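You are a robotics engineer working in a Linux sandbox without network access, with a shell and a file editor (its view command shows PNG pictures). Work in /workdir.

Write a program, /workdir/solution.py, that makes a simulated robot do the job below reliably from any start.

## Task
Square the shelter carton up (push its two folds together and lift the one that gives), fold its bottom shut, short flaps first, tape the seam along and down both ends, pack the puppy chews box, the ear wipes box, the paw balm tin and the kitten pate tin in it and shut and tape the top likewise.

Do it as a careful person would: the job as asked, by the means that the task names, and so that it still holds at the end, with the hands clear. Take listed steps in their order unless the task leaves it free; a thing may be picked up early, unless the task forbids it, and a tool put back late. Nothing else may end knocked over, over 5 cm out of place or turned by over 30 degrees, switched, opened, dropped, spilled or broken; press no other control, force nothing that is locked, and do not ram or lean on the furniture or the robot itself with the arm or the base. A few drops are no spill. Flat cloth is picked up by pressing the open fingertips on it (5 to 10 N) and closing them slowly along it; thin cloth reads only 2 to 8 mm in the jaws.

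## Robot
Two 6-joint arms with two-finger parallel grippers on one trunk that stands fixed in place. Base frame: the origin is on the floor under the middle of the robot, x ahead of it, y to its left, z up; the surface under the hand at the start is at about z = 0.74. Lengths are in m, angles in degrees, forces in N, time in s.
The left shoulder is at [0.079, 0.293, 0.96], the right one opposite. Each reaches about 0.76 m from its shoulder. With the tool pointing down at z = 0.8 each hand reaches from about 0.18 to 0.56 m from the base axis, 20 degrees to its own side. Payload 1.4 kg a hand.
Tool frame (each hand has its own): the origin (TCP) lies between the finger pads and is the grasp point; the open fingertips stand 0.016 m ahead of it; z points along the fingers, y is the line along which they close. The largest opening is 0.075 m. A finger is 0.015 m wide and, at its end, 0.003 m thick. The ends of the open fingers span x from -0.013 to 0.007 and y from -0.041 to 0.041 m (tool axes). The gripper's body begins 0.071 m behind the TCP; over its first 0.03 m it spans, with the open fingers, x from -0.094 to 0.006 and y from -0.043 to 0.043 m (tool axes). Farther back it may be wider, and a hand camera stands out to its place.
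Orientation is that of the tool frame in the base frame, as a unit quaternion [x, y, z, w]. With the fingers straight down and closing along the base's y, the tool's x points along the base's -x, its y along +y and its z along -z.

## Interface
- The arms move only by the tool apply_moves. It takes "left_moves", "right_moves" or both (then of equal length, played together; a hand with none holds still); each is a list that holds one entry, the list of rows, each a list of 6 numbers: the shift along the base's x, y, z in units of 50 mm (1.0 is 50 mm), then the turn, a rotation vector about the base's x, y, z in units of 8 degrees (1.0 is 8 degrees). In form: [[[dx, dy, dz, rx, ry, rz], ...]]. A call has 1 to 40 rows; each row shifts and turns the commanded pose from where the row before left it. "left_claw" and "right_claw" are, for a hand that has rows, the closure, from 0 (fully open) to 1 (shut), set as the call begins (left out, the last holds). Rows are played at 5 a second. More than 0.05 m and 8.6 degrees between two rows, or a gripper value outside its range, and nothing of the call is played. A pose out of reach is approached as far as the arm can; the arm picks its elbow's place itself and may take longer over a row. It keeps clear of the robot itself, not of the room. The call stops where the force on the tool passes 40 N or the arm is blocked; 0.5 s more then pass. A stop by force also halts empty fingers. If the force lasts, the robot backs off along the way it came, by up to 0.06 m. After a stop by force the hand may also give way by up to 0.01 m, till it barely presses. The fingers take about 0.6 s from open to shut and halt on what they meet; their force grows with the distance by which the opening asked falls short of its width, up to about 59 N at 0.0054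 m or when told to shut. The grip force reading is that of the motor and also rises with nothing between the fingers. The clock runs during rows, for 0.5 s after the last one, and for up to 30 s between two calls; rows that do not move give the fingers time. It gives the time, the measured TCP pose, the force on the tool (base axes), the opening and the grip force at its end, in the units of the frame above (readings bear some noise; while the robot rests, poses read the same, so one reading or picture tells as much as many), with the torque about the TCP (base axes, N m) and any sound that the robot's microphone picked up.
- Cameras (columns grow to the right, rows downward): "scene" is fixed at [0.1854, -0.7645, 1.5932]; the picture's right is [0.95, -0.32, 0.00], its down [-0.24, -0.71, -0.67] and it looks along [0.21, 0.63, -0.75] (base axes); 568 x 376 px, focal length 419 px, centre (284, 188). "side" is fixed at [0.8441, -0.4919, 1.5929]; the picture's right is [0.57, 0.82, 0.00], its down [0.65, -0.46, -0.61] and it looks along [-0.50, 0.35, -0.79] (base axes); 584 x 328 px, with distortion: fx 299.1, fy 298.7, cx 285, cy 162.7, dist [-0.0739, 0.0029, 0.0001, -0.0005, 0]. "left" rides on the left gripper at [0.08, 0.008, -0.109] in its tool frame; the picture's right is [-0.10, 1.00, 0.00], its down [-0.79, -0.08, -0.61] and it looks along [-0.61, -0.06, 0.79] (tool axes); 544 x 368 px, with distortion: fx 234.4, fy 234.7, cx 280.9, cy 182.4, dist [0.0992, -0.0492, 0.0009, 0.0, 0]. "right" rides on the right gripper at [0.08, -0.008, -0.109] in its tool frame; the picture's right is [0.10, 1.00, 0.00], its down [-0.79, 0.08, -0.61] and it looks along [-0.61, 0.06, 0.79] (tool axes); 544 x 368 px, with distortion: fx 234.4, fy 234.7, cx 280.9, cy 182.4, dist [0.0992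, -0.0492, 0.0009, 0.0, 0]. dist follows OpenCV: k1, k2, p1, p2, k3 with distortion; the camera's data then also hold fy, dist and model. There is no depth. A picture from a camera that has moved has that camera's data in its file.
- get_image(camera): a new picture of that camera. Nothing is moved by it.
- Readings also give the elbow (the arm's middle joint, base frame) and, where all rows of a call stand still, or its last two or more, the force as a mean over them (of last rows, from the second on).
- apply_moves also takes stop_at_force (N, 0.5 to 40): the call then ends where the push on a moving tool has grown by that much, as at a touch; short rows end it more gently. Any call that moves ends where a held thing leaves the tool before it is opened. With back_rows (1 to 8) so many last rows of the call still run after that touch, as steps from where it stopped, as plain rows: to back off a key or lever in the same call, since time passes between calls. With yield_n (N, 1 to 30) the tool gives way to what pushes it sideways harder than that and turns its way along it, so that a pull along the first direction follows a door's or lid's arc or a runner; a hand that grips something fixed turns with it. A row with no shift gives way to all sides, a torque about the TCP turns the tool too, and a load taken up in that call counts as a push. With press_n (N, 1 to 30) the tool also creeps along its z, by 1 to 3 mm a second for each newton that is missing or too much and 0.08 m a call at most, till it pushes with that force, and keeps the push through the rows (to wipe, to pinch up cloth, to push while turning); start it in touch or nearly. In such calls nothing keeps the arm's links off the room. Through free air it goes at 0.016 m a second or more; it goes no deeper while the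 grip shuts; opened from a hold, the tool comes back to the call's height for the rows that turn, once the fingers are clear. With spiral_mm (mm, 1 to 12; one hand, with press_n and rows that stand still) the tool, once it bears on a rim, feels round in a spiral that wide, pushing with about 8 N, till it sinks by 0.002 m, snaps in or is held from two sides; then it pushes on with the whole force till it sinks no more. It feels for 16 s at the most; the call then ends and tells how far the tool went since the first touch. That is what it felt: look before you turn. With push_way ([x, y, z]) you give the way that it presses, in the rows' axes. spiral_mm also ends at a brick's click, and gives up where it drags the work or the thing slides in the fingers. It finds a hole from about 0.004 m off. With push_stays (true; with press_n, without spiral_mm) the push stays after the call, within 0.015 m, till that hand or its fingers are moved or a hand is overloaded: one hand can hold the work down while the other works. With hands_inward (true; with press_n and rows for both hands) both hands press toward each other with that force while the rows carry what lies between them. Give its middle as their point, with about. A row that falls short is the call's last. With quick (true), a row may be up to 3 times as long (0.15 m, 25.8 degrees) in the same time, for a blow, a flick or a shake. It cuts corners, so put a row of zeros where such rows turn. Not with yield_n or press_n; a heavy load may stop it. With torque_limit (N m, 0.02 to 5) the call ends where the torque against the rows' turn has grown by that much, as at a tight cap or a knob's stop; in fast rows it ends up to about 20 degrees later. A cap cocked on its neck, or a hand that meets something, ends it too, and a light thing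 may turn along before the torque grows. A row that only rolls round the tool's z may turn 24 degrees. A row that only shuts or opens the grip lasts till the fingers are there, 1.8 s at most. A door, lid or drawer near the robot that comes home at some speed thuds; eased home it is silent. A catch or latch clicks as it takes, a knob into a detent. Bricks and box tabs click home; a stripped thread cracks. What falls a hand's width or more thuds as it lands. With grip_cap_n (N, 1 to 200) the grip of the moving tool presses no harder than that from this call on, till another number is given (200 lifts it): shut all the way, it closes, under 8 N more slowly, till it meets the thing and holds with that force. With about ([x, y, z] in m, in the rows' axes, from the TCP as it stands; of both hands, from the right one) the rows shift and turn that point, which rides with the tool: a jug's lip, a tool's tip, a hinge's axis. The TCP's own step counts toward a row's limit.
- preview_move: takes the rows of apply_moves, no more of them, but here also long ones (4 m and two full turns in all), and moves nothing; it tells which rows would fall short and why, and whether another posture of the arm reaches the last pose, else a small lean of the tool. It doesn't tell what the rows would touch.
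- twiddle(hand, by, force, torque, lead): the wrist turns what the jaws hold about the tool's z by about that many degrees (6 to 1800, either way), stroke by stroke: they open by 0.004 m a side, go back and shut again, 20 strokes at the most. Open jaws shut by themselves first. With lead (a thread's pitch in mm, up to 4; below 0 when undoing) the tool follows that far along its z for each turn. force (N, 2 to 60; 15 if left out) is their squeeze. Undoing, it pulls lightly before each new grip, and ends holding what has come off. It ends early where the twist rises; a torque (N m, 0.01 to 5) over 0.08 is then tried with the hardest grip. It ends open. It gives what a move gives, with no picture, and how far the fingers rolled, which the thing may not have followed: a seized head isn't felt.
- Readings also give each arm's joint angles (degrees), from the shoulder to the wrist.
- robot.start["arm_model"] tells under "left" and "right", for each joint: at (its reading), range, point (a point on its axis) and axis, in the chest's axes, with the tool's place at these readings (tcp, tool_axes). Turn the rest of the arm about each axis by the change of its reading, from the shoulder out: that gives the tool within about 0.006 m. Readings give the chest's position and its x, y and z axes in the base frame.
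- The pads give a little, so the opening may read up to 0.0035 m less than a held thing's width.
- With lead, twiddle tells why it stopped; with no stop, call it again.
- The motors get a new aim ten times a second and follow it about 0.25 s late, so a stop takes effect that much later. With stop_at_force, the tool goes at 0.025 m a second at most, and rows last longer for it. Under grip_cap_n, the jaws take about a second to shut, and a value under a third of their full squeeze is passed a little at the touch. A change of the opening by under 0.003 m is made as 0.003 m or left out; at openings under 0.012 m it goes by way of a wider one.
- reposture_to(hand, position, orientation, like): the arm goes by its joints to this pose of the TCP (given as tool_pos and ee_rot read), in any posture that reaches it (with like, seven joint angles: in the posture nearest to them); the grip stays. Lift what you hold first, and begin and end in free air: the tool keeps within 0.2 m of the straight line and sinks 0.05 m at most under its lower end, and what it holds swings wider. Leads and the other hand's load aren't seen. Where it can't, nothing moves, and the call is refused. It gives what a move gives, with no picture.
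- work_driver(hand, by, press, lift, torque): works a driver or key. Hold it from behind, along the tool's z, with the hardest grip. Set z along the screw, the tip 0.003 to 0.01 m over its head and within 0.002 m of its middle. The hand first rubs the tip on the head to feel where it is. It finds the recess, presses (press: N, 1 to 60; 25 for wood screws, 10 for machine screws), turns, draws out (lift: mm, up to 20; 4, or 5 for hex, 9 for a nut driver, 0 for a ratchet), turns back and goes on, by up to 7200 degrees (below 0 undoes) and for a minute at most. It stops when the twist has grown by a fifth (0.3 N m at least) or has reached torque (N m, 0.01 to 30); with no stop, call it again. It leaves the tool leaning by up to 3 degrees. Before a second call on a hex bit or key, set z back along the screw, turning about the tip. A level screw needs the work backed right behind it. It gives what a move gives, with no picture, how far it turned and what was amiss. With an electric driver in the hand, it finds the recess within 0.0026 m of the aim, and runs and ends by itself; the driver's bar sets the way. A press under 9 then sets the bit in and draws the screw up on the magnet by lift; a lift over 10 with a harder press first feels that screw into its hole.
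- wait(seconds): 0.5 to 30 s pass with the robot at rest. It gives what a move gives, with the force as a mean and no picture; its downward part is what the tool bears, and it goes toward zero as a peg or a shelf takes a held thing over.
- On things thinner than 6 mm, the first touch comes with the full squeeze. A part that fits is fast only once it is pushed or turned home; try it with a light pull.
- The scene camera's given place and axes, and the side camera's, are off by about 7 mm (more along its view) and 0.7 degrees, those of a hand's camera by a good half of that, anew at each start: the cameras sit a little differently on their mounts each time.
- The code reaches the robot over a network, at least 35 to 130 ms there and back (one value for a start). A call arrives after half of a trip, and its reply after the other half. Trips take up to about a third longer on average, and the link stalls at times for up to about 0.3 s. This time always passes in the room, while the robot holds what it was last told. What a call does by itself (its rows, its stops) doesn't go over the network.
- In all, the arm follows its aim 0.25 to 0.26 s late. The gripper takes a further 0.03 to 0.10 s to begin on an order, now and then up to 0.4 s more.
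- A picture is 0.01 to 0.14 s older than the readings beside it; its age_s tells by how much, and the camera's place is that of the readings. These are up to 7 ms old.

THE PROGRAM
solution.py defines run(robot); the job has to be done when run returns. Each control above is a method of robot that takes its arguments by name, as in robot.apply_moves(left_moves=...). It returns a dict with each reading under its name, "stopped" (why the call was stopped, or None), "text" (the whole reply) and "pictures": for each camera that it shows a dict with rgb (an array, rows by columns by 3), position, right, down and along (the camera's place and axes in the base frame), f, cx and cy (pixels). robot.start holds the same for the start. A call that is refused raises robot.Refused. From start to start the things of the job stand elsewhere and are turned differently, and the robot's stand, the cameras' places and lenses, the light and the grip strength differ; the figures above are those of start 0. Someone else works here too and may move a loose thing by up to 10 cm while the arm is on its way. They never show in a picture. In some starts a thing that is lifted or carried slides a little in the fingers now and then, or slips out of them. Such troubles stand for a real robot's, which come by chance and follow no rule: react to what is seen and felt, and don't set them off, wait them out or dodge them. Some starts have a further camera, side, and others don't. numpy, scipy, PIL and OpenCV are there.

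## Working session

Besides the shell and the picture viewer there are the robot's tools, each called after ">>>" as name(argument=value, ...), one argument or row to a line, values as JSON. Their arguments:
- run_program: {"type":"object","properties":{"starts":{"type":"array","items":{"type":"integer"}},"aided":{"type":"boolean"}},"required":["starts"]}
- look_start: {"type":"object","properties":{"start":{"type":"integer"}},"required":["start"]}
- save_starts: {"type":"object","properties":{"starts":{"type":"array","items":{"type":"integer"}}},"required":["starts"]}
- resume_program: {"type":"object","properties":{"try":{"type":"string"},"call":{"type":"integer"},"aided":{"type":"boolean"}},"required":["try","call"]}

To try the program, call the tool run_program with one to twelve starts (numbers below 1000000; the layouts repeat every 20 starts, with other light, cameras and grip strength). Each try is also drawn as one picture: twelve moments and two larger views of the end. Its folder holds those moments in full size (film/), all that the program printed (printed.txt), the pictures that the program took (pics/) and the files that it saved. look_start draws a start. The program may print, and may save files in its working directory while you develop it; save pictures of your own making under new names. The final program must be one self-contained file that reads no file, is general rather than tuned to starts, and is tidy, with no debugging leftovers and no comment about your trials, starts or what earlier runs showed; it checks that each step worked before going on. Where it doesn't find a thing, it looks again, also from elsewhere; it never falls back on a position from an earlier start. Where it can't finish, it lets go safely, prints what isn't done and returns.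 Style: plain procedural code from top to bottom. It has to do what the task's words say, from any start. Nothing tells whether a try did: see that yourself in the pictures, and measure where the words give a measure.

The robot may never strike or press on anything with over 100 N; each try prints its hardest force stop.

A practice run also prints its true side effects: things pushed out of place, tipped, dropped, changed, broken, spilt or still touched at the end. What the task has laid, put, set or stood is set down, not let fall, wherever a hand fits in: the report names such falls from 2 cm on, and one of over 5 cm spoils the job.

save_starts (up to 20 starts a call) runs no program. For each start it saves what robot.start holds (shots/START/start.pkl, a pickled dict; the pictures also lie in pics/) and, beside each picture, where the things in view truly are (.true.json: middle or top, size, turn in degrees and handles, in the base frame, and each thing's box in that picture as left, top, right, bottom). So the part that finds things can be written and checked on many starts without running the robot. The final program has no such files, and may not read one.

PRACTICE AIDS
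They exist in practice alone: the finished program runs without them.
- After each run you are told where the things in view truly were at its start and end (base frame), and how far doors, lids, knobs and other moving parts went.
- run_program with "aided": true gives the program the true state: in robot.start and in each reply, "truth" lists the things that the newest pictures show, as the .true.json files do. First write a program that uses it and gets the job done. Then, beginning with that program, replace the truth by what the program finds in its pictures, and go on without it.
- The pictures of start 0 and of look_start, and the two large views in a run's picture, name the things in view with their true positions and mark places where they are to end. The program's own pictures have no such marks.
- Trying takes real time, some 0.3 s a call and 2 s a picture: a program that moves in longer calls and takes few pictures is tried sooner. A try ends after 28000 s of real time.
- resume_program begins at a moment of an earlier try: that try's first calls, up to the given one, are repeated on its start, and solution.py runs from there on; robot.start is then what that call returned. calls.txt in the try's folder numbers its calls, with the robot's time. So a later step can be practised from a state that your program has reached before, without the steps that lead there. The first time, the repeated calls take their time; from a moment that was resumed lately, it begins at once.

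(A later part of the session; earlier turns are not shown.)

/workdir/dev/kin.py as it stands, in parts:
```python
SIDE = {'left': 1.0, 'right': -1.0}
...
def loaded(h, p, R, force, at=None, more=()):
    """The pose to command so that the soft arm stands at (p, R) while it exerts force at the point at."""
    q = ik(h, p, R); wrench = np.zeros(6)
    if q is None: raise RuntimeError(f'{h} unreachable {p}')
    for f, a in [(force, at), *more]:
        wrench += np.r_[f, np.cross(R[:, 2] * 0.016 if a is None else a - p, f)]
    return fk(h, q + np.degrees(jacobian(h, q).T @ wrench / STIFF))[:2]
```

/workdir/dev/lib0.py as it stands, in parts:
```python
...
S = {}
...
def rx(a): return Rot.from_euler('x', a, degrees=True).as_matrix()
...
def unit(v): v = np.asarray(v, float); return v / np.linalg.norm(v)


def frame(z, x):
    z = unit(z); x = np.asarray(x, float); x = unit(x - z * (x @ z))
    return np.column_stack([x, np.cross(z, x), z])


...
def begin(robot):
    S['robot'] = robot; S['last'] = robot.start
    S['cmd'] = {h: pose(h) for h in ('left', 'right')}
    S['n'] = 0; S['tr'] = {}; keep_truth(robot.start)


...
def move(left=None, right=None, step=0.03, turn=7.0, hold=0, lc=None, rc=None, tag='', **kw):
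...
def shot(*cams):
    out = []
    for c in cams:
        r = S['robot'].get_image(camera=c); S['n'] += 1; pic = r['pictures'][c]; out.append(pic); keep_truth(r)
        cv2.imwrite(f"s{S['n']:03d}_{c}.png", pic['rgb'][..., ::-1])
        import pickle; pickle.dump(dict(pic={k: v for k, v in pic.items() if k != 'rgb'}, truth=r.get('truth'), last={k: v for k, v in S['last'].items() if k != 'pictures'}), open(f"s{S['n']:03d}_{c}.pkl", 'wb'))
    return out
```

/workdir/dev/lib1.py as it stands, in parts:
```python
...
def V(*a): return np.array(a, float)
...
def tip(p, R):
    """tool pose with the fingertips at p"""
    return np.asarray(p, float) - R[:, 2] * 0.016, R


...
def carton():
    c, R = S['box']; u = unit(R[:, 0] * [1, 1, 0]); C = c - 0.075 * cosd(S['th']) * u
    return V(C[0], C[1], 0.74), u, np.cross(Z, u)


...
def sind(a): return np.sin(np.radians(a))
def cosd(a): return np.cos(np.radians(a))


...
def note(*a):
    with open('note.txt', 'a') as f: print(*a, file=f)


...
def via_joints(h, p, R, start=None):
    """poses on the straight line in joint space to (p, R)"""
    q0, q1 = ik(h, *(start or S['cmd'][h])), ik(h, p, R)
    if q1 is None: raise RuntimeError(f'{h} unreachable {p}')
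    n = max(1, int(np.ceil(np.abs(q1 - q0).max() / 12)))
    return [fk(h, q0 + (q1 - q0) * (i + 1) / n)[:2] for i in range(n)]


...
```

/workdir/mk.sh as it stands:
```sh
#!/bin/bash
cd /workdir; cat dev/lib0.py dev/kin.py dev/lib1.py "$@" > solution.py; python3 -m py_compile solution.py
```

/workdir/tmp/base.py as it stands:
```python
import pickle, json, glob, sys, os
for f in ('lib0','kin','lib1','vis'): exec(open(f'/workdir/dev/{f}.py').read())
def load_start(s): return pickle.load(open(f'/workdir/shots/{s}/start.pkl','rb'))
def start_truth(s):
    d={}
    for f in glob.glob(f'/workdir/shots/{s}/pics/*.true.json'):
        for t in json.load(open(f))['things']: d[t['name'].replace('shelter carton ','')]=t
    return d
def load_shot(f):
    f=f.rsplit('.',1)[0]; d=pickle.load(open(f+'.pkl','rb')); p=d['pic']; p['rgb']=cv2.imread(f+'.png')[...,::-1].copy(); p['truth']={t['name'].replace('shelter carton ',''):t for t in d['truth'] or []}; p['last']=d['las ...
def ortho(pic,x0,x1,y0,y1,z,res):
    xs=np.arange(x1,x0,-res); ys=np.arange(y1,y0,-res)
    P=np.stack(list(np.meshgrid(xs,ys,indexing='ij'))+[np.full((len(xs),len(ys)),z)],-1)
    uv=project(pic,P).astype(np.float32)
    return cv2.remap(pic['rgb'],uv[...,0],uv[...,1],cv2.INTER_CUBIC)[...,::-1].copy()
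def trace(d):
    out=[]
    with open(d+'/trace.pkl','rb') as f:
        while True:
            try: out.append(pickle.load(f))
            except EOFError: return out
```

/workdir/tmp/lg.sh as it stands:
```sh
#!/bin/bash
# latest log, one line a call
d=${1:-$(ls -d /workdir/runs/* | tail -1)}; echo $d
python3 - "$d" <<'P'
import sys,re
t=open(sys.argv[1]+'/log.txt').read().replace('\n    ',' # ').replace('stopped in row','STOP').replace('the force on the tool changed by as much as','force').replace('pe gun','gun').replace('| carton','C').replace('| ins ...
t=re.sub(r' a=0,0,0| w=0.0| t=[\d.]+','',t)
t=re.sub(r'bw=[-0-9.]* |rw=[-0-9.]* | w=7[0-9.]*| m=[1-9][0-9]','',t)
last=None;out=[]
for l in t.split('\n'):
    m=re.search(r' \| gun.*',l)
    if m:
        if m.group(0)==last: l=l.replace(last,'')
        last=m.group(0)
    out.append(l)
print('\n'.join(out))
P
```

```bash
cd /workdir && tmp/lg.sh; python3 - <<'E'
exec(open('tmp/base.py').read())
for e in trace(sorted(glob.glob('runs/*'))[-1]): print(e['tag'],e['r']['left_ft_torque'],e['r']['right_ft_torque'])
E
```

```text
/workdir/runs/034_start33
[1] 3 0 in  | l 396,-42,824 e=4,5,-4 a=1,0,2 F=0,8,-2 | r 398,-298,823 e=2,-2,0 a=0,0,-1 F=0,-7,-1 #  th=86.5 C 409,-169,823 y-88 p-0 r2 | gun 456,-536,769 y9 0
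[2] out  | l 406,-41,824 e=3,5,-4 a=0,1,2 F=-1,8,0 | r 409,-297,824 e=1,-2,1 a=0,0,-1 F=0,-7,0 #  th=85.7 C 420,-168,825 y-88 p-0 r3
[3] 6 0 in  | l 383,-58,831 e=-5,-6,-2 a=0,1,-2 F=0,1,-3 | r 390,-288,826 e=-3,4,2 a=0,-1,1 F=1,0,-3 #  th=58.8 C 408,-172,868 y-80 p-2 r26
[4] out  | l 395,-58,834 e=-6,-7,1 a=-1,0,-2 F=0,0,0 | r 400,-288,827 e=-5,4,3 a=1,-1,2 F=0,-1,0 #  th=57.6 C 420,-173,870 y-79 p-2 r27
[5] 9 0 in  | l 381,-64,836 e=-5,-6,0 a=0,0,-2 F=0,1,-2 m=9 | r 386,-285,827 e=-3,4,1 a=1,-1,1 F=0,0,0 #  th=54.4 C 405,-174,873 y-80 p-0 r30
[6] out  | l 392,-64,838 e=-5,-8,2 a=-1,0,-2 F=-1,1,0 | r 396,-284,828 e=-5,4,3 a=1,-1,1 F=-1,-1,0 #  th=53.4 C 418,-174,875 y-78 p-1 r31
[7] 9 -2 in  | l 381,-64,838 e=-4,-7,3 a=-1,0,-3 F=1,1,0 m=6 | r 385,-284,829 e=-4,5,2 a=1,-1,2 F=0,-1,-2 #  th=53.4 C 406,-173,875 y-80 p0 r32
[8] out  | l 392,-64,839 e=-5,-8,3 a=-1,0,-3 F=-2,2,1 m=7 | r 396,-284,829 e=-5,4,3 a=1,-1,2 F=0,-1,1 #  th=52.6 C 416,-174,875 y-79 p-0 r32
[9] 9 -4 in  | l 382,-64,838 e=-3,-8,4 a=-1,-1,-2 F=1,1,0 m=2 | r 385,-283,829 e=-4,5,2 a=1,-1,2 F=0,-1,0 #  th=52.4 C 407,-172,878 y-79 p-0 r33
[10] out  | l 392,-64,839 e=-5,-8,5 a=-1,-1,-3 F=-1,2,0 m=3 | r 396,-284,829 e=-6,4,2 a=1,-1,2 F=0,0,1 #  th=51.3 C 416,-173,877 y-78 p-0 r33

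3 0 in [-0.12, -0.04, 0.11] [0.27, 0.01, -0.13]
out [-0.13, 0.0, 0.05] [0.26, 0.02, -0.07]
6 0 in [0.0, -0.01, -0.02] [0.03, -0.03, -0.05]
out [0.02, 0.02, -0.01] [0.08, 0.0, 0.02]
9 0 in [0.03, 0.01, -0.02] [0.02, 0.0, -0.04]
out [0.07, 0.0, -0.02] [0.03, 0.0, -0.01]
9 -2 in [0.06, 0.04, -0.01] [0.05, 0.02, 0.0]
out [0.06, 0.02, 0.0] [0.05, 0.03, -0.02]
9 -4 in [0.06, -0.02, -0.01] [0.01, 0.01, 0.01]
out [0.03, -0.04, -0.06] [0.04, 0.01, 0.01]
```

```bash
cd /workdir && python3 - <<'E'
exec(open('tmp/base.py').read())
for e in trace('runs/025_start13'):
    if e['tag']!='up' and e['n']<10: print(e['tag'],e['r']['right_contact_force'],e['r']['right_ft_torque'])
E
grep -i -h "slip\|slid" runs/0[23]*/printed.txt | head; python3 - <<'E'
import pickle
exec(open('/workdir/tmp/base.py').read())
st=load_start(13); print([k for k in st]); print(st['text'][:1500])
E
```

```text
+x open [-1.4, -1.6, 9.0] [0.26, -0.06, 0.06]
drag [-3.3, -3.8, 11.3] [0.33, -0.02, 0.13]
back [1.3, 2.6, 3.9] [0.03, -0.06, 0.03]
-x open [0.5, 1.1, 4.7] [0.08, 0.21, -0.03]
drag [-2.2, 0.5, 6.2] [0.06, -0.03, 0.01]
back [3.3, -1.0, 8.4] [0.01, 0.25, 0.02]
['stopped', 'text', 'clock', 'left_tool_pos', 'left_ee_rot', 'left_contact_force', 'left_ft_torque', 'left_gripper_width', 'left_grip_force', 'left_joint angles', 'left_elbow', 'right_tool_pos', 'right_ee_rot', 'right_contact_force', 'right_ft_torque', 'right_gripper_width', 'right_grip_force', 'right_joint angles', 'right_elbow', 'chest position', 'chest axes', 'pictures', 'arm_model']
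clock: 0.0
left_tool_pos: [0.2675, 0.4504, 0.9992]
left_ee_rot: [-0.002, 1.0, 0.005, 0.001]
left_contact_force: [0.0, -0.5, -1.4]
left_ft_torque: [-0.02, -0.03, -0.02]
left_gripper_width: 0.0749
left_grip_force: 0.1
left_joint angles: [-30.7, 4.3, 0.0, 95.7, 79.6, 90.5, -30.5]
left_elbow: [0.0941, 0.3198, 1.2231]
right_tool_pos: [0.3126, -0.1167, 0.952]
right_ee_rot: [-0.002, 1.0, 0.003, 0.0]
right_contact_force: [-0.4, 0.3, 0.8]
right_ft_torque: [0.02, -0.01, -0.06]
right_gripper_width: 0.0749
right_grip_force: 0.1
right_joint angles: [31.6, 16.9, 0.0, 91.5, 71.5, 89.8, 31.4]
right_elbow: [0.1419, -0.2489, 1.2129]
chest position: [-0.0001, -0.0, 0.96]
chest axes: [[1.0, -0.0001, 0.0], [0.0001, 1.0, 0.0], [0.0, 0.0, 1.0]]
```

```bash
cd /workdir && cat > dev/e14.py <<'E'

def run(robot):
    begin(robot)
    C, u, v = carton()
    for name, P in [('back wall', C + 0.13 * u + 0.013 * Z), ('left wall', C - 0.03 * u + 0.0095 * Z)]:
        a = 0
        tool = lambda d: loaded('right', *tip(P + d, rx(a) @ frame(-Z + V(0.3, 0, 0), V(-1, 0, 0))), -12 * Z)
        move(right=[tool(0.05 * Z)], rc=0, tag='up')
        move(right=[tool(0 * Z)], step=0.015, tag=name)
        for i in range(3):
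            t = S['last']['right_ft_torque'][0]; note(name, a, t); a += np.degrees(t / 11) * 1.3
            move(right=[tool(0 * Z)], tag='level')
        for d in (0.025, -0.015, 0):
            move(right=[tool(V(d, 0, 0))], step=0.007, tag='drag'); note(S['last']['right_ft_torque'])
        move(right=[tool(0.05 * Z)], tag='up')
E
./mk.sh dev/e14.py; python3 tmp/dry.py 13
```

```text
dry ok; min margin 50.0
```

>>> run_program(
  starts=[13],
  aided=true,
)

```text
start 13: the program ran to its end; ended at 24 s after 18 calls; force stops 0; side effects: none; picture: runs/035_start13/film.png
truly, at the start (base frame, m): shelter carton middle [0.405, -0.136, 0.742], turned -86.0 degrees; puppy chews box middle [0.353, 0.031, 0.757], turned -100.0 degrees; shelter carton inside top [0.361, -0.139, 0.818], turned -86.0 degrees; ear wipes box middle [0.434, 0.219, 0.753], turned -98.0 degrees; paw balm tin middle [0.369, 0.136, 0.755], turned 14.0 degrees; kitten pate tin middle [0.464, 0.13, 0.757], turned -68.0 degrees; shelter carton left bottom flap middle [0.318, -0.107, 0.748], turned to 0.0 degrees (shut 90.0, open 0.0); shelter carton front bottom flap middle [0.317, -0.142, 0.742], turned to 0.0 degrees (shut 90.0, open 0.0); shelter carton left wall middle [0.403, -0.101, 0.748], turned to 2.0 degrees (shut 90.0, open 0.0); keeper cap middle [0.291, 0.468, 0.749], turned -93.0 degrees; treat tube middle [0.278, 0.326, 0.781], turned -83.0 degrees; shelter carton back bottom flap middle [0.327, -0.292, 0.751], turned to 0.0 degrees (shut 90.0, open 0.0); shelter carton left top flap middle [0.487, -0.095, 0.748], turned to 0.0 degrees (shut 90.0, open 0.0); shelter carton front top flap middle [0.494, -0.13, 0.742], turned to 0.0 degrees (shut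 90.0, open 0.0); treat tube middle [0.388, 0.329, 0.781], turned -80.0 degrees; shelter carton back wall middle [0.415, -0.286, 0.751], turned to 178.0 degrees (shut 90.0, open 0.0)
truly, at the end (base frame, m): shelter carton middle [0.406, -0.136, 0.742], turned -86.0 degrees; puppy chews box middle [0.353, 0.031, 0.757], turned -100.0 degrees; shelter carton inside top [0.361, -0.139, 0.818], turned -86.0 degrees; ear wipes box middle [0.434, 0.219, 0.753], turned -98.0 degrees; paw balm tin middle [0.369, 0.136, 0.755], turned 14.0 degrees; kitten pate tin middle [0.464, 0.13, 0.757], turned -68.0 degrees; shelter carton left wall middle [0.403, -0.101, 0.748], turned to 2.0 degrees (shut 90.0, open 0.0); shelter carton left bottom flap middle [0.318, -0.106, 0.748], turned to 0.0 degrees (shut 90.0, open 0.0); shelter carton front bottom flap middle [0.317, -0.142, 0.742], turned to 0.0 degrees (shut 90.0, open 0.0); shelter carton left top flap middle [0.488, -0.095, 0.748], turned to 0.0 degrees (shut 90.0, open 0.0); shelter carton front top flap middle [0.494, -0.13, 0.742], turned to 0.0 degrees (shut 90.0, open 0.0); shelter carton back wall middle [0.416, -0.285, 0.751], turned to 178.0 degrees (shut 90.0, open 0.0); shelter carton back bottom flap middle [0.327, -0.291, 0.751], turned to 0.0 degrees (shut 90.0, open 0.0); shelter carton back top flap middle [0.504, -0.279, 0.751], turned to 0.0 degrees (shut 90.0, open 0.0); shelter carton right wall middle [0.418, -0.321, 0.744], turned to 2.0 degrees (shut 90.0, open 0.0); shelter carton right bottom flap middle [0.333, -0.326, 0.744], turned to 0.0 degrees (shut 90.0, open 0.0)
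truly, parts that move: shelter carton left bottom flap turns from 90 (shut) to 0 (open) degrees: 0 at the start, 0 to 0 on the way, 0 at the end; shelter carton front bottom flap turns from 90 (shut) to 0 (open) degrees: 0 at the start, 0 to 0 on the way, 0 at the end; shelter carton left wall turns from 90 (shut) to 0 (open) degrees: 2 at the start, 2 to 2 on the way, 2 at the end; shelter carton back bottom flap turns from 90 (shut) to 0 (open) degrees: 0 at the start, 0 to 0 on the way, 0 at the end; shelter carton left top flap turns from 90 (shut) to 0 (open) degrees: 0 at the start, 0 to 0 on the way, 0 at the end; shelter carton front top flap turns from 90 (shut) to 0 (open) degrees: 0 at the start, 0 to 0 on the way, 0 at the end; shelter carton back wall turns from 90 (shut) to 0 (open) degrees: 178 at the start, 178 to 178 on the way, 178 at the end; shelter carton right wall turns from 90 (shut) to 0 (open) degrees: 2 at the start, 2 to 2 on the way, 2 at the end
```

```bash
cd /workdir && tmp/lg.sh | grep -v ' up '; cat $(ls -d runs/* | tail -1)/note.txt
```

```text
/workdir/runs/035_start13
[2] back wall  | r 399,-267,767 e=1,0,5 F=-3,-3,14 #  th=2.0 C 410,-211,746 y-86 p0 r0
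[3] level  | r 399,-270,766 e=1,0,4 F=-2,-1,11 #  th=2.0 C 411,-211,747 y-86 p-0 r-2
[4] level  | r 399,-270,766 e=1,-1,4 F=-2,0,12 #  th=2.0 C 411,-211,747 y-86 p-0 r-2
[5] level  | r 399,-269,766 e=1,0,4 F=-2,-2,12 #  th=2.0 C 411,-211,747 y-86 p-0 r-2
[6] drag  | r 401,-269,766 e=-21,0,5 a=0,5,0 F=-5,-2,18 #  th=2.0 C 411,-211,747 y-86 p-0 r-2
[7] drag  | r 397,-268,767 e=14,0,4 a=0,-3,0 F=3,-1,7 #  th=2.0 C 411,-211,748 y-86 p-0 r-2
[8] drag  | r 399,-269,766 e=1,0,4 F=-3,-1,12 #  th=2.0 C 411,-211,748 y-86 p-0 r-2
[11] left wall  | r 387,-112,765 e=-1,-1,7 F=-4,1,19 #  th=2.0 C 411,-211,746 y-86 p-0 r0
[12] level  | r 387,-108,767 e=-3,-2,9 a=0,1,1 F=-2,-3,23 #  th=2.0 C 411,-211,746 y-86 p-0 r0
[13] level  | r 388,-112,765 e=-1,0,7 F=-2,3,20 #  th=2.0 C 411,-211,746 y-86 p-0 r0
[14] level  | r 387,-108,766 e=-3,-2,8 a=0,1,1 F=-3,-3,21 #  th=2.0 C 411,-211,746 y-86 p-0 r0
[15] drag  | r 392,-110,767 e=-23,-3,9 a=0,6,1 F=-6,-2,22 #  th=2.0 C 411,-211,746 y-86 p-0 r0
[16] drag  | r 385,-108,767 e=10,-1,8 a=0,-2,0 F=0,-3,22 #  th=2.0 C 411,-211,746 y-86 p0 r0
[17] drag  | r 387,-108,767 e=-3,-2,9 a=0,1,0 F=-3,-3,20 #  th=2.0 C 411,-211,746 y-86 p0 r0

back wall 0 0.49
back wall 3.3179465045303127 -0.05
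back wall 2.979380534680281 -0.04
[0.25, 0.09, 0.02]
[0.09, -0.01, -0.08]
[0.22, 0.0, 0.0]
left wall 0 -0.72
left wall -4.875349965840459 0.79
left wall 0.47399235779004556 -0.8
[0.76, 0.18, 0.17]
[0.75, 0.04, 0.03]
[0.7, 0.12, 0.11]
```

```bash
cd /workdir
cat >> dev/lib1.py <<'E'


def pad_tool(h, point, u, psi, beta=35):
    """shut hand whose fingertip's long edge lies on a short wall at point"""
    n = u * SIDE[h]; v = np.cross(Z, u); r = sind(psi) * v + cosd(psi) * Z
    return tip(point - n * 0.003 * cosd(beta), frame(r * cosd(beta) + n * sind(beta), cosd(psi) * v - sind(psi) * Z))
E
cat > dev/e13.py <<'E'

def run(robot):
    begin(robot)
    shot('scene')
    c, Rb = S['box']; u = unit(Rb[:, 0] * [1, 1, 0]); v = np.cross(Z, u); c = V(c[0], c[1], 0.8185)
    def hands(d, gap, f):
        return {h: [loaded(h, *pad_tool(h, c + d - SIDE[h] * (u * (0.1135 + gap) + 0.004 * Z), u, 150), f * SIDE[h] * u)] for h in SIDE}
    a = hands(0.04 * Z, 0.03, 0)
    move(**{h: via_joints(h, *a[h][0]) for h in SIDE}, lc=1, rc=1, tag='pre')
    move(**hands(0 * v, 0.015, 0), tag='beside')
    for f in (2, 4, 6, 8, 11):
        move(**hands(0 * v, 0, f), step=0.004, tag=f'SET {f}')
        move(**hands(-0.012 * v, 0, f), step=0.006, tag='slide')
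E
./mk.sh dev/e13.py; python3 tmp/dry.py runs/030_start13 29 | tail -1
```

```text
dry ok; min margin 38.0
```

>>> resume_program(
  try="030_start13",
  call=29,
  aided=true,
)

```text
start 13: the program ran to its end; ended at 78 s after 13 calls; force stops 0; side effects: shelter carton right is still touched; shelter carton left is still touched; picture: runs/036_start13/film.png
truly, at the start (base frame, m): shelter carton middle [0.405, -0.136, 0.742], turned -86.0 degrees; puppy chews box middle [0.353, 0.031, 0.757], turned -100.0 degrees; shelter carton inside top [0.361, -0.139, 0.818], turned -86.0 degrees; ear wipes box middle [0.434, 0.219, 0.753], turned -98.0 degrees; paw balm tin middle [0.369, 0.136, 0.755], turned 14.0 degrees; kitten pate tin middle [0.464, 0.13, 0.757], turned -68.0 degrees; shelter carton left bottom flap middle [0.318, -0.107, 0.748], turned to 0.0 degrees (shut 90.0, open 0.0); shelter carton front bottom flap middle [0.317, -0.142, 0.742], turned to 0.0 degrees (shut 90.0, open 0.0); shelter carton left wall middle [0.403, -0.101, 0.748], turned to 2.0 degrees (shut 90.0, open 0.0); keeper cap middle [0.291, 0.468, 0.749], turned -93.0 degrees; treat tube middle [0.278, 0.326, 0.781], turned -83.0 degrees; shelter carton back bottom flap middle [0.327, -0.292, 0.751], turned to 0.0 degrees (shut 90.0, open 0.0); shelter carton left top flap middle [0.487, -0.095, 0.748], turned to 0.0 degrees (shut 90.0, open 0.0); shelter carton front top flap middle [0.494, -0.13, 0.742], turned to 0.0 degrees (shut 90.0, open 0.0); treat tube middle [0.388, 0.329, 0.781], turned -80.0 degrees; shelter carton back wall middle [0.415, -0.286, 0.751], turned to 178.0 degrees (shut 90.0, open 0.0)
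truly, at the end (base frame, m): shelter carton middle [0.402, -0.178, 0.742], turned -87.0 degrees; puppy chews box middle [0.353, 0.031, 0.757], turned -100.0 degrees; ear wipes box middle [0.434, 0.219, 0.753], turned -98.0 degrees; paw balm tin middle [0.369, 0.136, 0.755], turned 14.0 degrees; kitten pate tin middle [0.464, 0.13, 0.757], turned -68.0 degrees; shelter carton left wall middle [0.396, -0.069, 0.819], turned to 87.7 degrees (shut 90.0, open 0.0); shelter carton right wall middle [0.409, -0.293, 0.819], turned to 87.7 degrees (shut 90.0, open 0.0); shelter carton right bottom flap middle [0.324, -0.297, 0.818], turned to 0.0 degrees (shut 90.0, open 0.0); shelter carton left bottom flap middle [0.312, -0.074, 0.819], turned to -0.0 degrees (shut 90.0, open 0.0); shelter carton left top flap middle [0.481, -0.065, 0.819], turned to -0.0 degrees (shut 90.0, open 0.0); shelter carton right top flap middle [0.494, -0.288, 0.818], turned to 0.0 degrees (shut 90.0, open 0.0); shelter carton back wall middle [0.403, -0.184, 0.895], turned to 92.3 degrees (shut 90.0, open 0.0); shelter carton back bottom flap middle [0.314, -0.189, 0.895], turned to 0.0 degrees (shut 90.0, open 0.0); shelter carton back top flap middle [0.491, -0.179, 0.895], turned to 0.0 degrees (shut 90.0, open 0.0); shelter carton front bottom flap middle [0.314, -0.183, 0.742], turned to 0.2 degrees (shut 90.0, open 0.0); shelter carton front top flap middle [0.491, -0.173, 0.742], turned to 0.6 degrees (shut 90.0, open 0.0)
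truly, parts that move: shelter carton left bottom flap turns from 90 (shut) to 0 (open) degrees: 0 at the start, 0 to 0 on the way, -0 at the end; shelter carton front bottom flap turns from 90 (shut) to 0 (open) degrees: 0 at the start, 0 to 0.2 on the way, 0.2 at the end; shelter carton left wall turns from 90 (shut) to 0 (open) degrees: 2 at the start, 2 to 87.7 on the way, 87.7 at the end; shelter carton back bottom flap turns from 90 (shut) to 0 (open) degrees: 0 at the start, 0 to 0 on the way, 0 at the end; shelter carton left top flap turns from 90 (shut) to 0 (open) degrees: 0 at the start, 0 to 0 on the way, -0 at the end; shelter carton front top flap turns from 90 (shut) to 0 (open) degrees: 0 at the start, 0 to 0.6 on the way, 0.6 at the end; shelter carton back wall turns from 90 (shut) to 0 (open) degrees: 178 at the start, 92.3 to 178 on the way, 92.3 at the end; shelter carton right wall turns from 90 (shut) to 0 (open) degrees: 80.4 at the start, 80 to 87.7 on the way, 87.7 at the end
```

```bash
cd /workdir && tmp/lg.sh
```

```text
/workdir/runs/036_start13
[2] pre  | l 394,-26,865 e=-1,0,-1 F=1,0,-1 | r 413,-336,875 e=-1,0,1 F=1,0,0 #  th=80.3 C 411,-180,817 y-86 p-0 r-0
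[3] beside  | l 396,-40,827 e=1,1,2 F=0,1,0 | r 412,-321,834 e=-1,-1,0 F=0,0,2 #  th=80.3 C 411,-180,817 y-86 p-0 r-0
[4] SET 2  | l 397,-58,830 e=0,3,0 a=1,0,0 F=-1,2,0 | r 409,-304,835 e=-1,-4,0 a=-1,0,0 F=-1,0,0 #  th=80.1 C 411,-180,817 y-86 p-0 r-0
[5] slide  | l 387,-58,828 e=2,4,-2 a=1,0,0 F=1,0,-1 | r 400,-306,834 e=2,-4,-1 a=-1,0,0 F=1,0,0 #  th=80.0 C 405,-181,817 y-87 p-0 r-0
[6] SET 4  | l 395,-59,829 e=-3,7,-6 a=2,1,1 F=-1,3,1 | r 409,-304,836 e=2,-8,-2 a=-3,-1,0 F=0,-3,0 #  th=80.2 C 412,-181,818 y-86 p0 r0
[7] slide  | l 386,-60,829 e=1,7,-6 a=2,0,1 F=2,4,1 | r 399,-306,834 e=3,-9,-4 a=-3,-1,-1 F=1,-3,1 #  th=80.5 C 403,-182,817 y-86 p0 r-0
[8] SET 6  | l 395,-61,829 e=-3,11,-10 a=3,1,1 F=-2,5,0 | r 411,-304,836 e=5,-12,-4 a=-4,-2,0 F=0,-4,0 #  th=81.0 C 412,-182,819 y-85 p0 r0
[9] slide  | l 388,-60,830 e=2,12,-10 a=4,1,1 F=0,5,2 | r 399,-304,835 e=5,-12,-5 a=-4,-1,0 F=0,-6,-1 #  th=82.5 C 403,-182,818 y-87 p-0 r0
[10] SET 8  | l 394,-61,830 e=-4,16,-14 a=4,2,1 F=-1,7,1 | r 410,-304,836 e=7,-16,-7 a=-5,-2,0 F=0,-6,0 #  th=83.0 C 412,-182,819 y-85 p0 r0
[11] slide  | l 387,-61,830 e=1,16,-14 a=5,1,1 F=1,6,1 | r 398,-304,834 e=7,-16,-8 a=-5,-2,0 F=1,-6,0 #  th=84.0 C 403,-182,818 y-86 p-0 r0
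[12] SET 11  | l 397,-61,830 e=-2,23,-21 a=6,2,2 F=0,10,0 | r 408,-301,836 e=8,-20,-9 a=-7,-3,-1 F=0,-8,1 #  th=86.4 C 413,-181,819 y-86 p0 r0
[13] slide  | l 387,-61,831 e=1,24,-21 a=7,2,2 F=1,8,0 | r 396,-302,835 e=9,-20,-11 a=-7,-2,0 F=1,-9,2 #  th=87.7 C 403,-181,819 y-87 p-0 r-0
```

```bash
cd /workdir && ls dev tmp runs | head -100
```

```text
dev:
e1.py
e10.py
e11.py
e12.py
e13.py
e14.py
e15.py
e2.py
e3.py
e4.py
e5.py
e6.py
e7.py
e8.py
e9.py
kin.py
lib0.py
lib1.py
sq.py
vis.py

runs:
002_start0
003_start0
004_start0
005_start13
006_start13
007_start13
008_start13
009_start13
010_start13
011_start13
012_start13
013_start13
014_start13
015_start13
016_start13
017_start13
018_start13
019_start13
020_start13
021_start13
022_start13
023_start13
024_start13
025_start13
026_start13
027_start13
028_start33
029_start33
030_start13
031_start13
032_start13
033_start13
034_start33
035_start13
036_start13

tmp:
a.png
b.png
base.py
c.png
dry.py
lg.sh
mont.py
scene0.png
scene1.png
side0.png
side1.png
t.py
up.py
v.sh
```

```bash
cd /workdir && cat dev/lib0.py dev/kin.py
```

```text
import time
import numpy as np
import cv2
from scipy.spatial.transform import Rotation as Rot

np.set_printoptions(precision=4, suppress=True, linewidth=200)
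S = {}
DOWN = np.array([[-1.0, 0, 0], [0, 1, 0], [0, 0, -1]])


def rx(a): return Rot.from_euler('x', a, degrees=True).as_matrix()
def ry(a): return Rot.from_euler('y', a, degrees=True).as_matrix()
def rz(a): return Rot.from_euler('z', a, degrees=True).as_matrix()
def unit(v): v = np.asarray(v, float); return v / np.linalg.norm(v)


def frame(z, x):
    z = unit(z); x = np.asarray(x, float); x = unit(x - z * (x @ z))
    return np.column_stack([x, np.cross(z, x), z])


def pose(h, r=None):
    r = r or S['last']
    return np.array(r[h + '_tool_pos']), Rot.from_quat(r[h + '_ee_rot']).as_matrix()


def begin(robot):
    S['robot'] = robot; S['last'] = robot.start
    S['cmd'] = {h: pose(h) for h in ('left', 'right')}
    S['n'] = 0; S['tr'] = {}; keep_truth(robot.start)


def fm(v): return ','.join(f'{x:.0f}' if abs(x) > 0.5 else '0' for x in v)


def log(*a):
    with open('log.txt', 'a') as f: print(*a, file=f)


def brief(tag='', hands=('left', 'right')):
    r = S['last']
    out = f"[{S['n']}] t={r['clock']:.1f} {tag} {(r['stopped'] or '')[:75]}"
    for h in hands:
        p, R = pose(h); pc, Rc = S['cmd'][h]
        out += f" | {h[0]} {fm(p*1000)} e={fm((p-pc)*1000)} a={fm(np.degrees(Rot.from_matrix(R@Rc.T).as_rotvec()))} F={fm(r[h+'_contact_force'])} w={r[h+'_gripper_width']*1000:.1f} m={margin(h,p,R):.0f}"
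    log(out + extra())
    import pickle
    with open('trace.pkl', 'ab') as f: pickle.dump(dict(n=S['n'], tag=tag, cmd=dict(S['cmd']), r={k: v for k, v in r.items() if k not in ('pictures', 'text')}), f)


def path_rows(start, pts, step, turn):
    p0, R0 = start; segs = []
    for p, R in pts:
        p = p0 if p is None else np.asarray(p, float); R = R0 if R is None else R
        rv = Rot.from_matrix(R @ R0.T).as_rotvec()
        n = max(1, int(np.ceil(max(np.linalg.norm(p - p0) / step, np.degrees(np.linalg.norm(rv)) / turn) - 1e-9)))
        segs.append((p - p0, rv, n)); p0, R0 = p, R
    return segs, (p0, R0)


def move(left=None, right=None, step=0.03, turn=7.0, hold=0, lc=None, rc=None, tag='', **kw):
    want = {h: v for h, v in (('left', left), ('right', right)) if v is not None}
    segs = {}; ends = {}
    for h, pts in want.items():
        segs[h], ends[h] = path_rows(S['cmd'][h], pts, step, turn)
    rows = {h: [] for h in want}
    for i in range(max(len(s) for s in segs.values())):
        n = max(s[i][2] for s in segs.values() if i < len(s))
        for h, s in segs.items():
            row = [0.0] * 6 if i >= len(s) else list(s[i][0] / n / 0.05) + list(np.degrees(s[i][1]) / n / 8)
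            rows[h] += [[float(v) for v in row]] * n
    for h in rows: rows[h] += [[0.0] * 6] * hold
    for h in rows:
        p, R = S['cmd'][h]
        for row in rows[h]:
            p = p + np.array(row[:3]) * 0.05; R = Rot.from_rotvec(np.radians(row[3:]) * 8).as_matrix() @ R
            if margin(h, p, R) < 0.5: raise RuntimeError(f'{tag} {h} unreachable {p} {ik(h,p,R)}')
    total = len(next(iter(rows.values())))
    for k in range(0, total, 40):
        args = dict(kw)
        for h in rows: args[h + '_moves'] = [rows[h][k:k + 40]]
        if lc is not None: args['left_claw'] = lc
        if rc is not None: args['right_claw'] = rc
        S['last'] = S['robot'].apply_moves(**args); S['n'] += 1
        short = any('out of reach' in k for k in S['last'])
        if S['last']['stopped'] or short: break
    for h in want: S['cmd'][h] = pose(h) if S['last']['stopped'] or short else ends[h]
    brief(tag, list(want))
    return S['last']


def shot(*cams):
    out = []
    for c in cams:
        r = S['robot'].get_image(camera=c); S['n'] += 1; pic = r['pictures'][c]; out.append(pic); keep_truth(r)
        cv2.imwrite(f"s{S['n']:03d}_{c}.png", pic['rgb'][..., ::-1])
        import pickle; pickle.dump(dict(pic={k: v for k, v in pic.items() if k != 'rgb'}, truth=r.get('truth'), last={k: v for k, v in S['last'].items() if k != 'pictures'}), open(f"s{S['n']:03d}_{c}.pkl", 'wb'))
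    return out

SIDE = {'left': 1.0, 'right': -1.0}
Q_LO = np.array([-148.0, -88, 2, -88, 2, -118])
Q_HI = np.array([173.0, 118, 175, 88, 178, 118])
UPPER, FORE, FORE_UP, WRIST, HAND, CRANK = 0.264, 0.245, 0.06, 0.0739, 0.1664, 0.044


def fk(h, q):
    s = SIDE[h]
    R = rz(-s * q[0]); p = np.array([0.06, 0.3 * s, 0.96]) + R @ [0.02, 0, 0]
    pts = [p]
    R = R @ ry(q[1]); p = p + R @ [0, 0, UPPER]; pts.append(p)
    R = R @ ry(q[2]); p = p + R @ [-FORE_UP, 0, FORE]; pts.append(p)
    R = R @ ry(q[3]); p = p + R @ [0, 0, WRIST]; pts.append(p)
    R = R @ rx(-s * (q[4] - 90)) @ rz(-s * q[5])
    return p + R @ [CRANK, 0, HAND], R, pts


def ik(h, p, R):
    """Joint angles (degrees) of a tool pose, or None if it is beyond the arm's length."""
    s = SIDE[h]
    w = np.asarray(p) - R @ [CRANK, 0, HAND] - [0.06, 0.3 * s, 0.96]
    az = np.degrees(np.arctan2(w[1], w[0]))
    Rl = rz(-az) @ R; z = Rl[:, 2]
    pitch = np.degrees(np.arctan2(z[0], z[2]))
    if pitch < -30: pitch += 360
    Rw = ry(-pitch) @ Rl
    side = np.degrees(np.arctan2(-Rw[1, 2], Rw[2, 2]))
    Rr = rx(-side) @ Rw
    roll = np.degrees(np.arctan2(Rr[1, 0], Rr[0, 0]))
    a = np.hypot(w[0], w[1]) - 0.02 - WRIST * np.sin(np.radians(pitch))
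    b = w[2] - WRIST * np.cos(np.radians(pitch))
    fore = np.hypot(FORE, FORE_UP)
    c = (a * a + b * b - UPPER ** 2 - fore ** 2) / (2 * UPPER * fore)
    if abs(c) > 1: return None
    e = np.arccos(c)
    q2 = np.degrees(np.arctan2(a, b) - np.arctan2(fore * np.sin(e), UPPER + fore * np.cos(e)))
    q3 = np.degrees(e + np.arctan2(FORE_UP, FORE))
    return np.array([-s * az, q2, q3, pitch - q2 - q3, 90 - s * side, -s * roll])


def margin(h, p, R):
    """Degrees left to the nearest joint limit (negative if the pose cannot be taken)."""
    q = ik(h, p, R)
    if q is None: return -99.0
    return float(min((q - Q_LO).min(), (Q_HI - q).min(), q[2] - 25))


STIFF = np.array([330.0, 330, 400, 13.7, 13.5, 11])


def jacobian(h, q):
    p0, R0, _ = fk(h, q); J = np.zeros((6, 6))
    for i in range(6):
        p, R, _ = fk(h, q + np.eye(6)[i] * 0.01)
        J[:, i] = np.r_[p - p0, Rot.from_matrix(R @ R0.T).as_rotvec()] / np.radians(0.01)
    return J


def loaded(h, p, R, force, at=None, more=()):
    """The pose to command so that the soft arm stands at (p, R) while it exerts force at the point at."""
    q = ik(h, p, R); wrench = np.zeros(6)
    if q is None: raise RuntimeError(f'{h} unreachable {p}')
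    for f, a in [(force, at), *more]:
        wrench += np.r_[f, np.cross(R[:, 2] * 0.016 if a is None else a - p, f)]
    return fk(h, q + np.degrees(jacobian(h, q).T @ wrench / STIFF))[:2]
```

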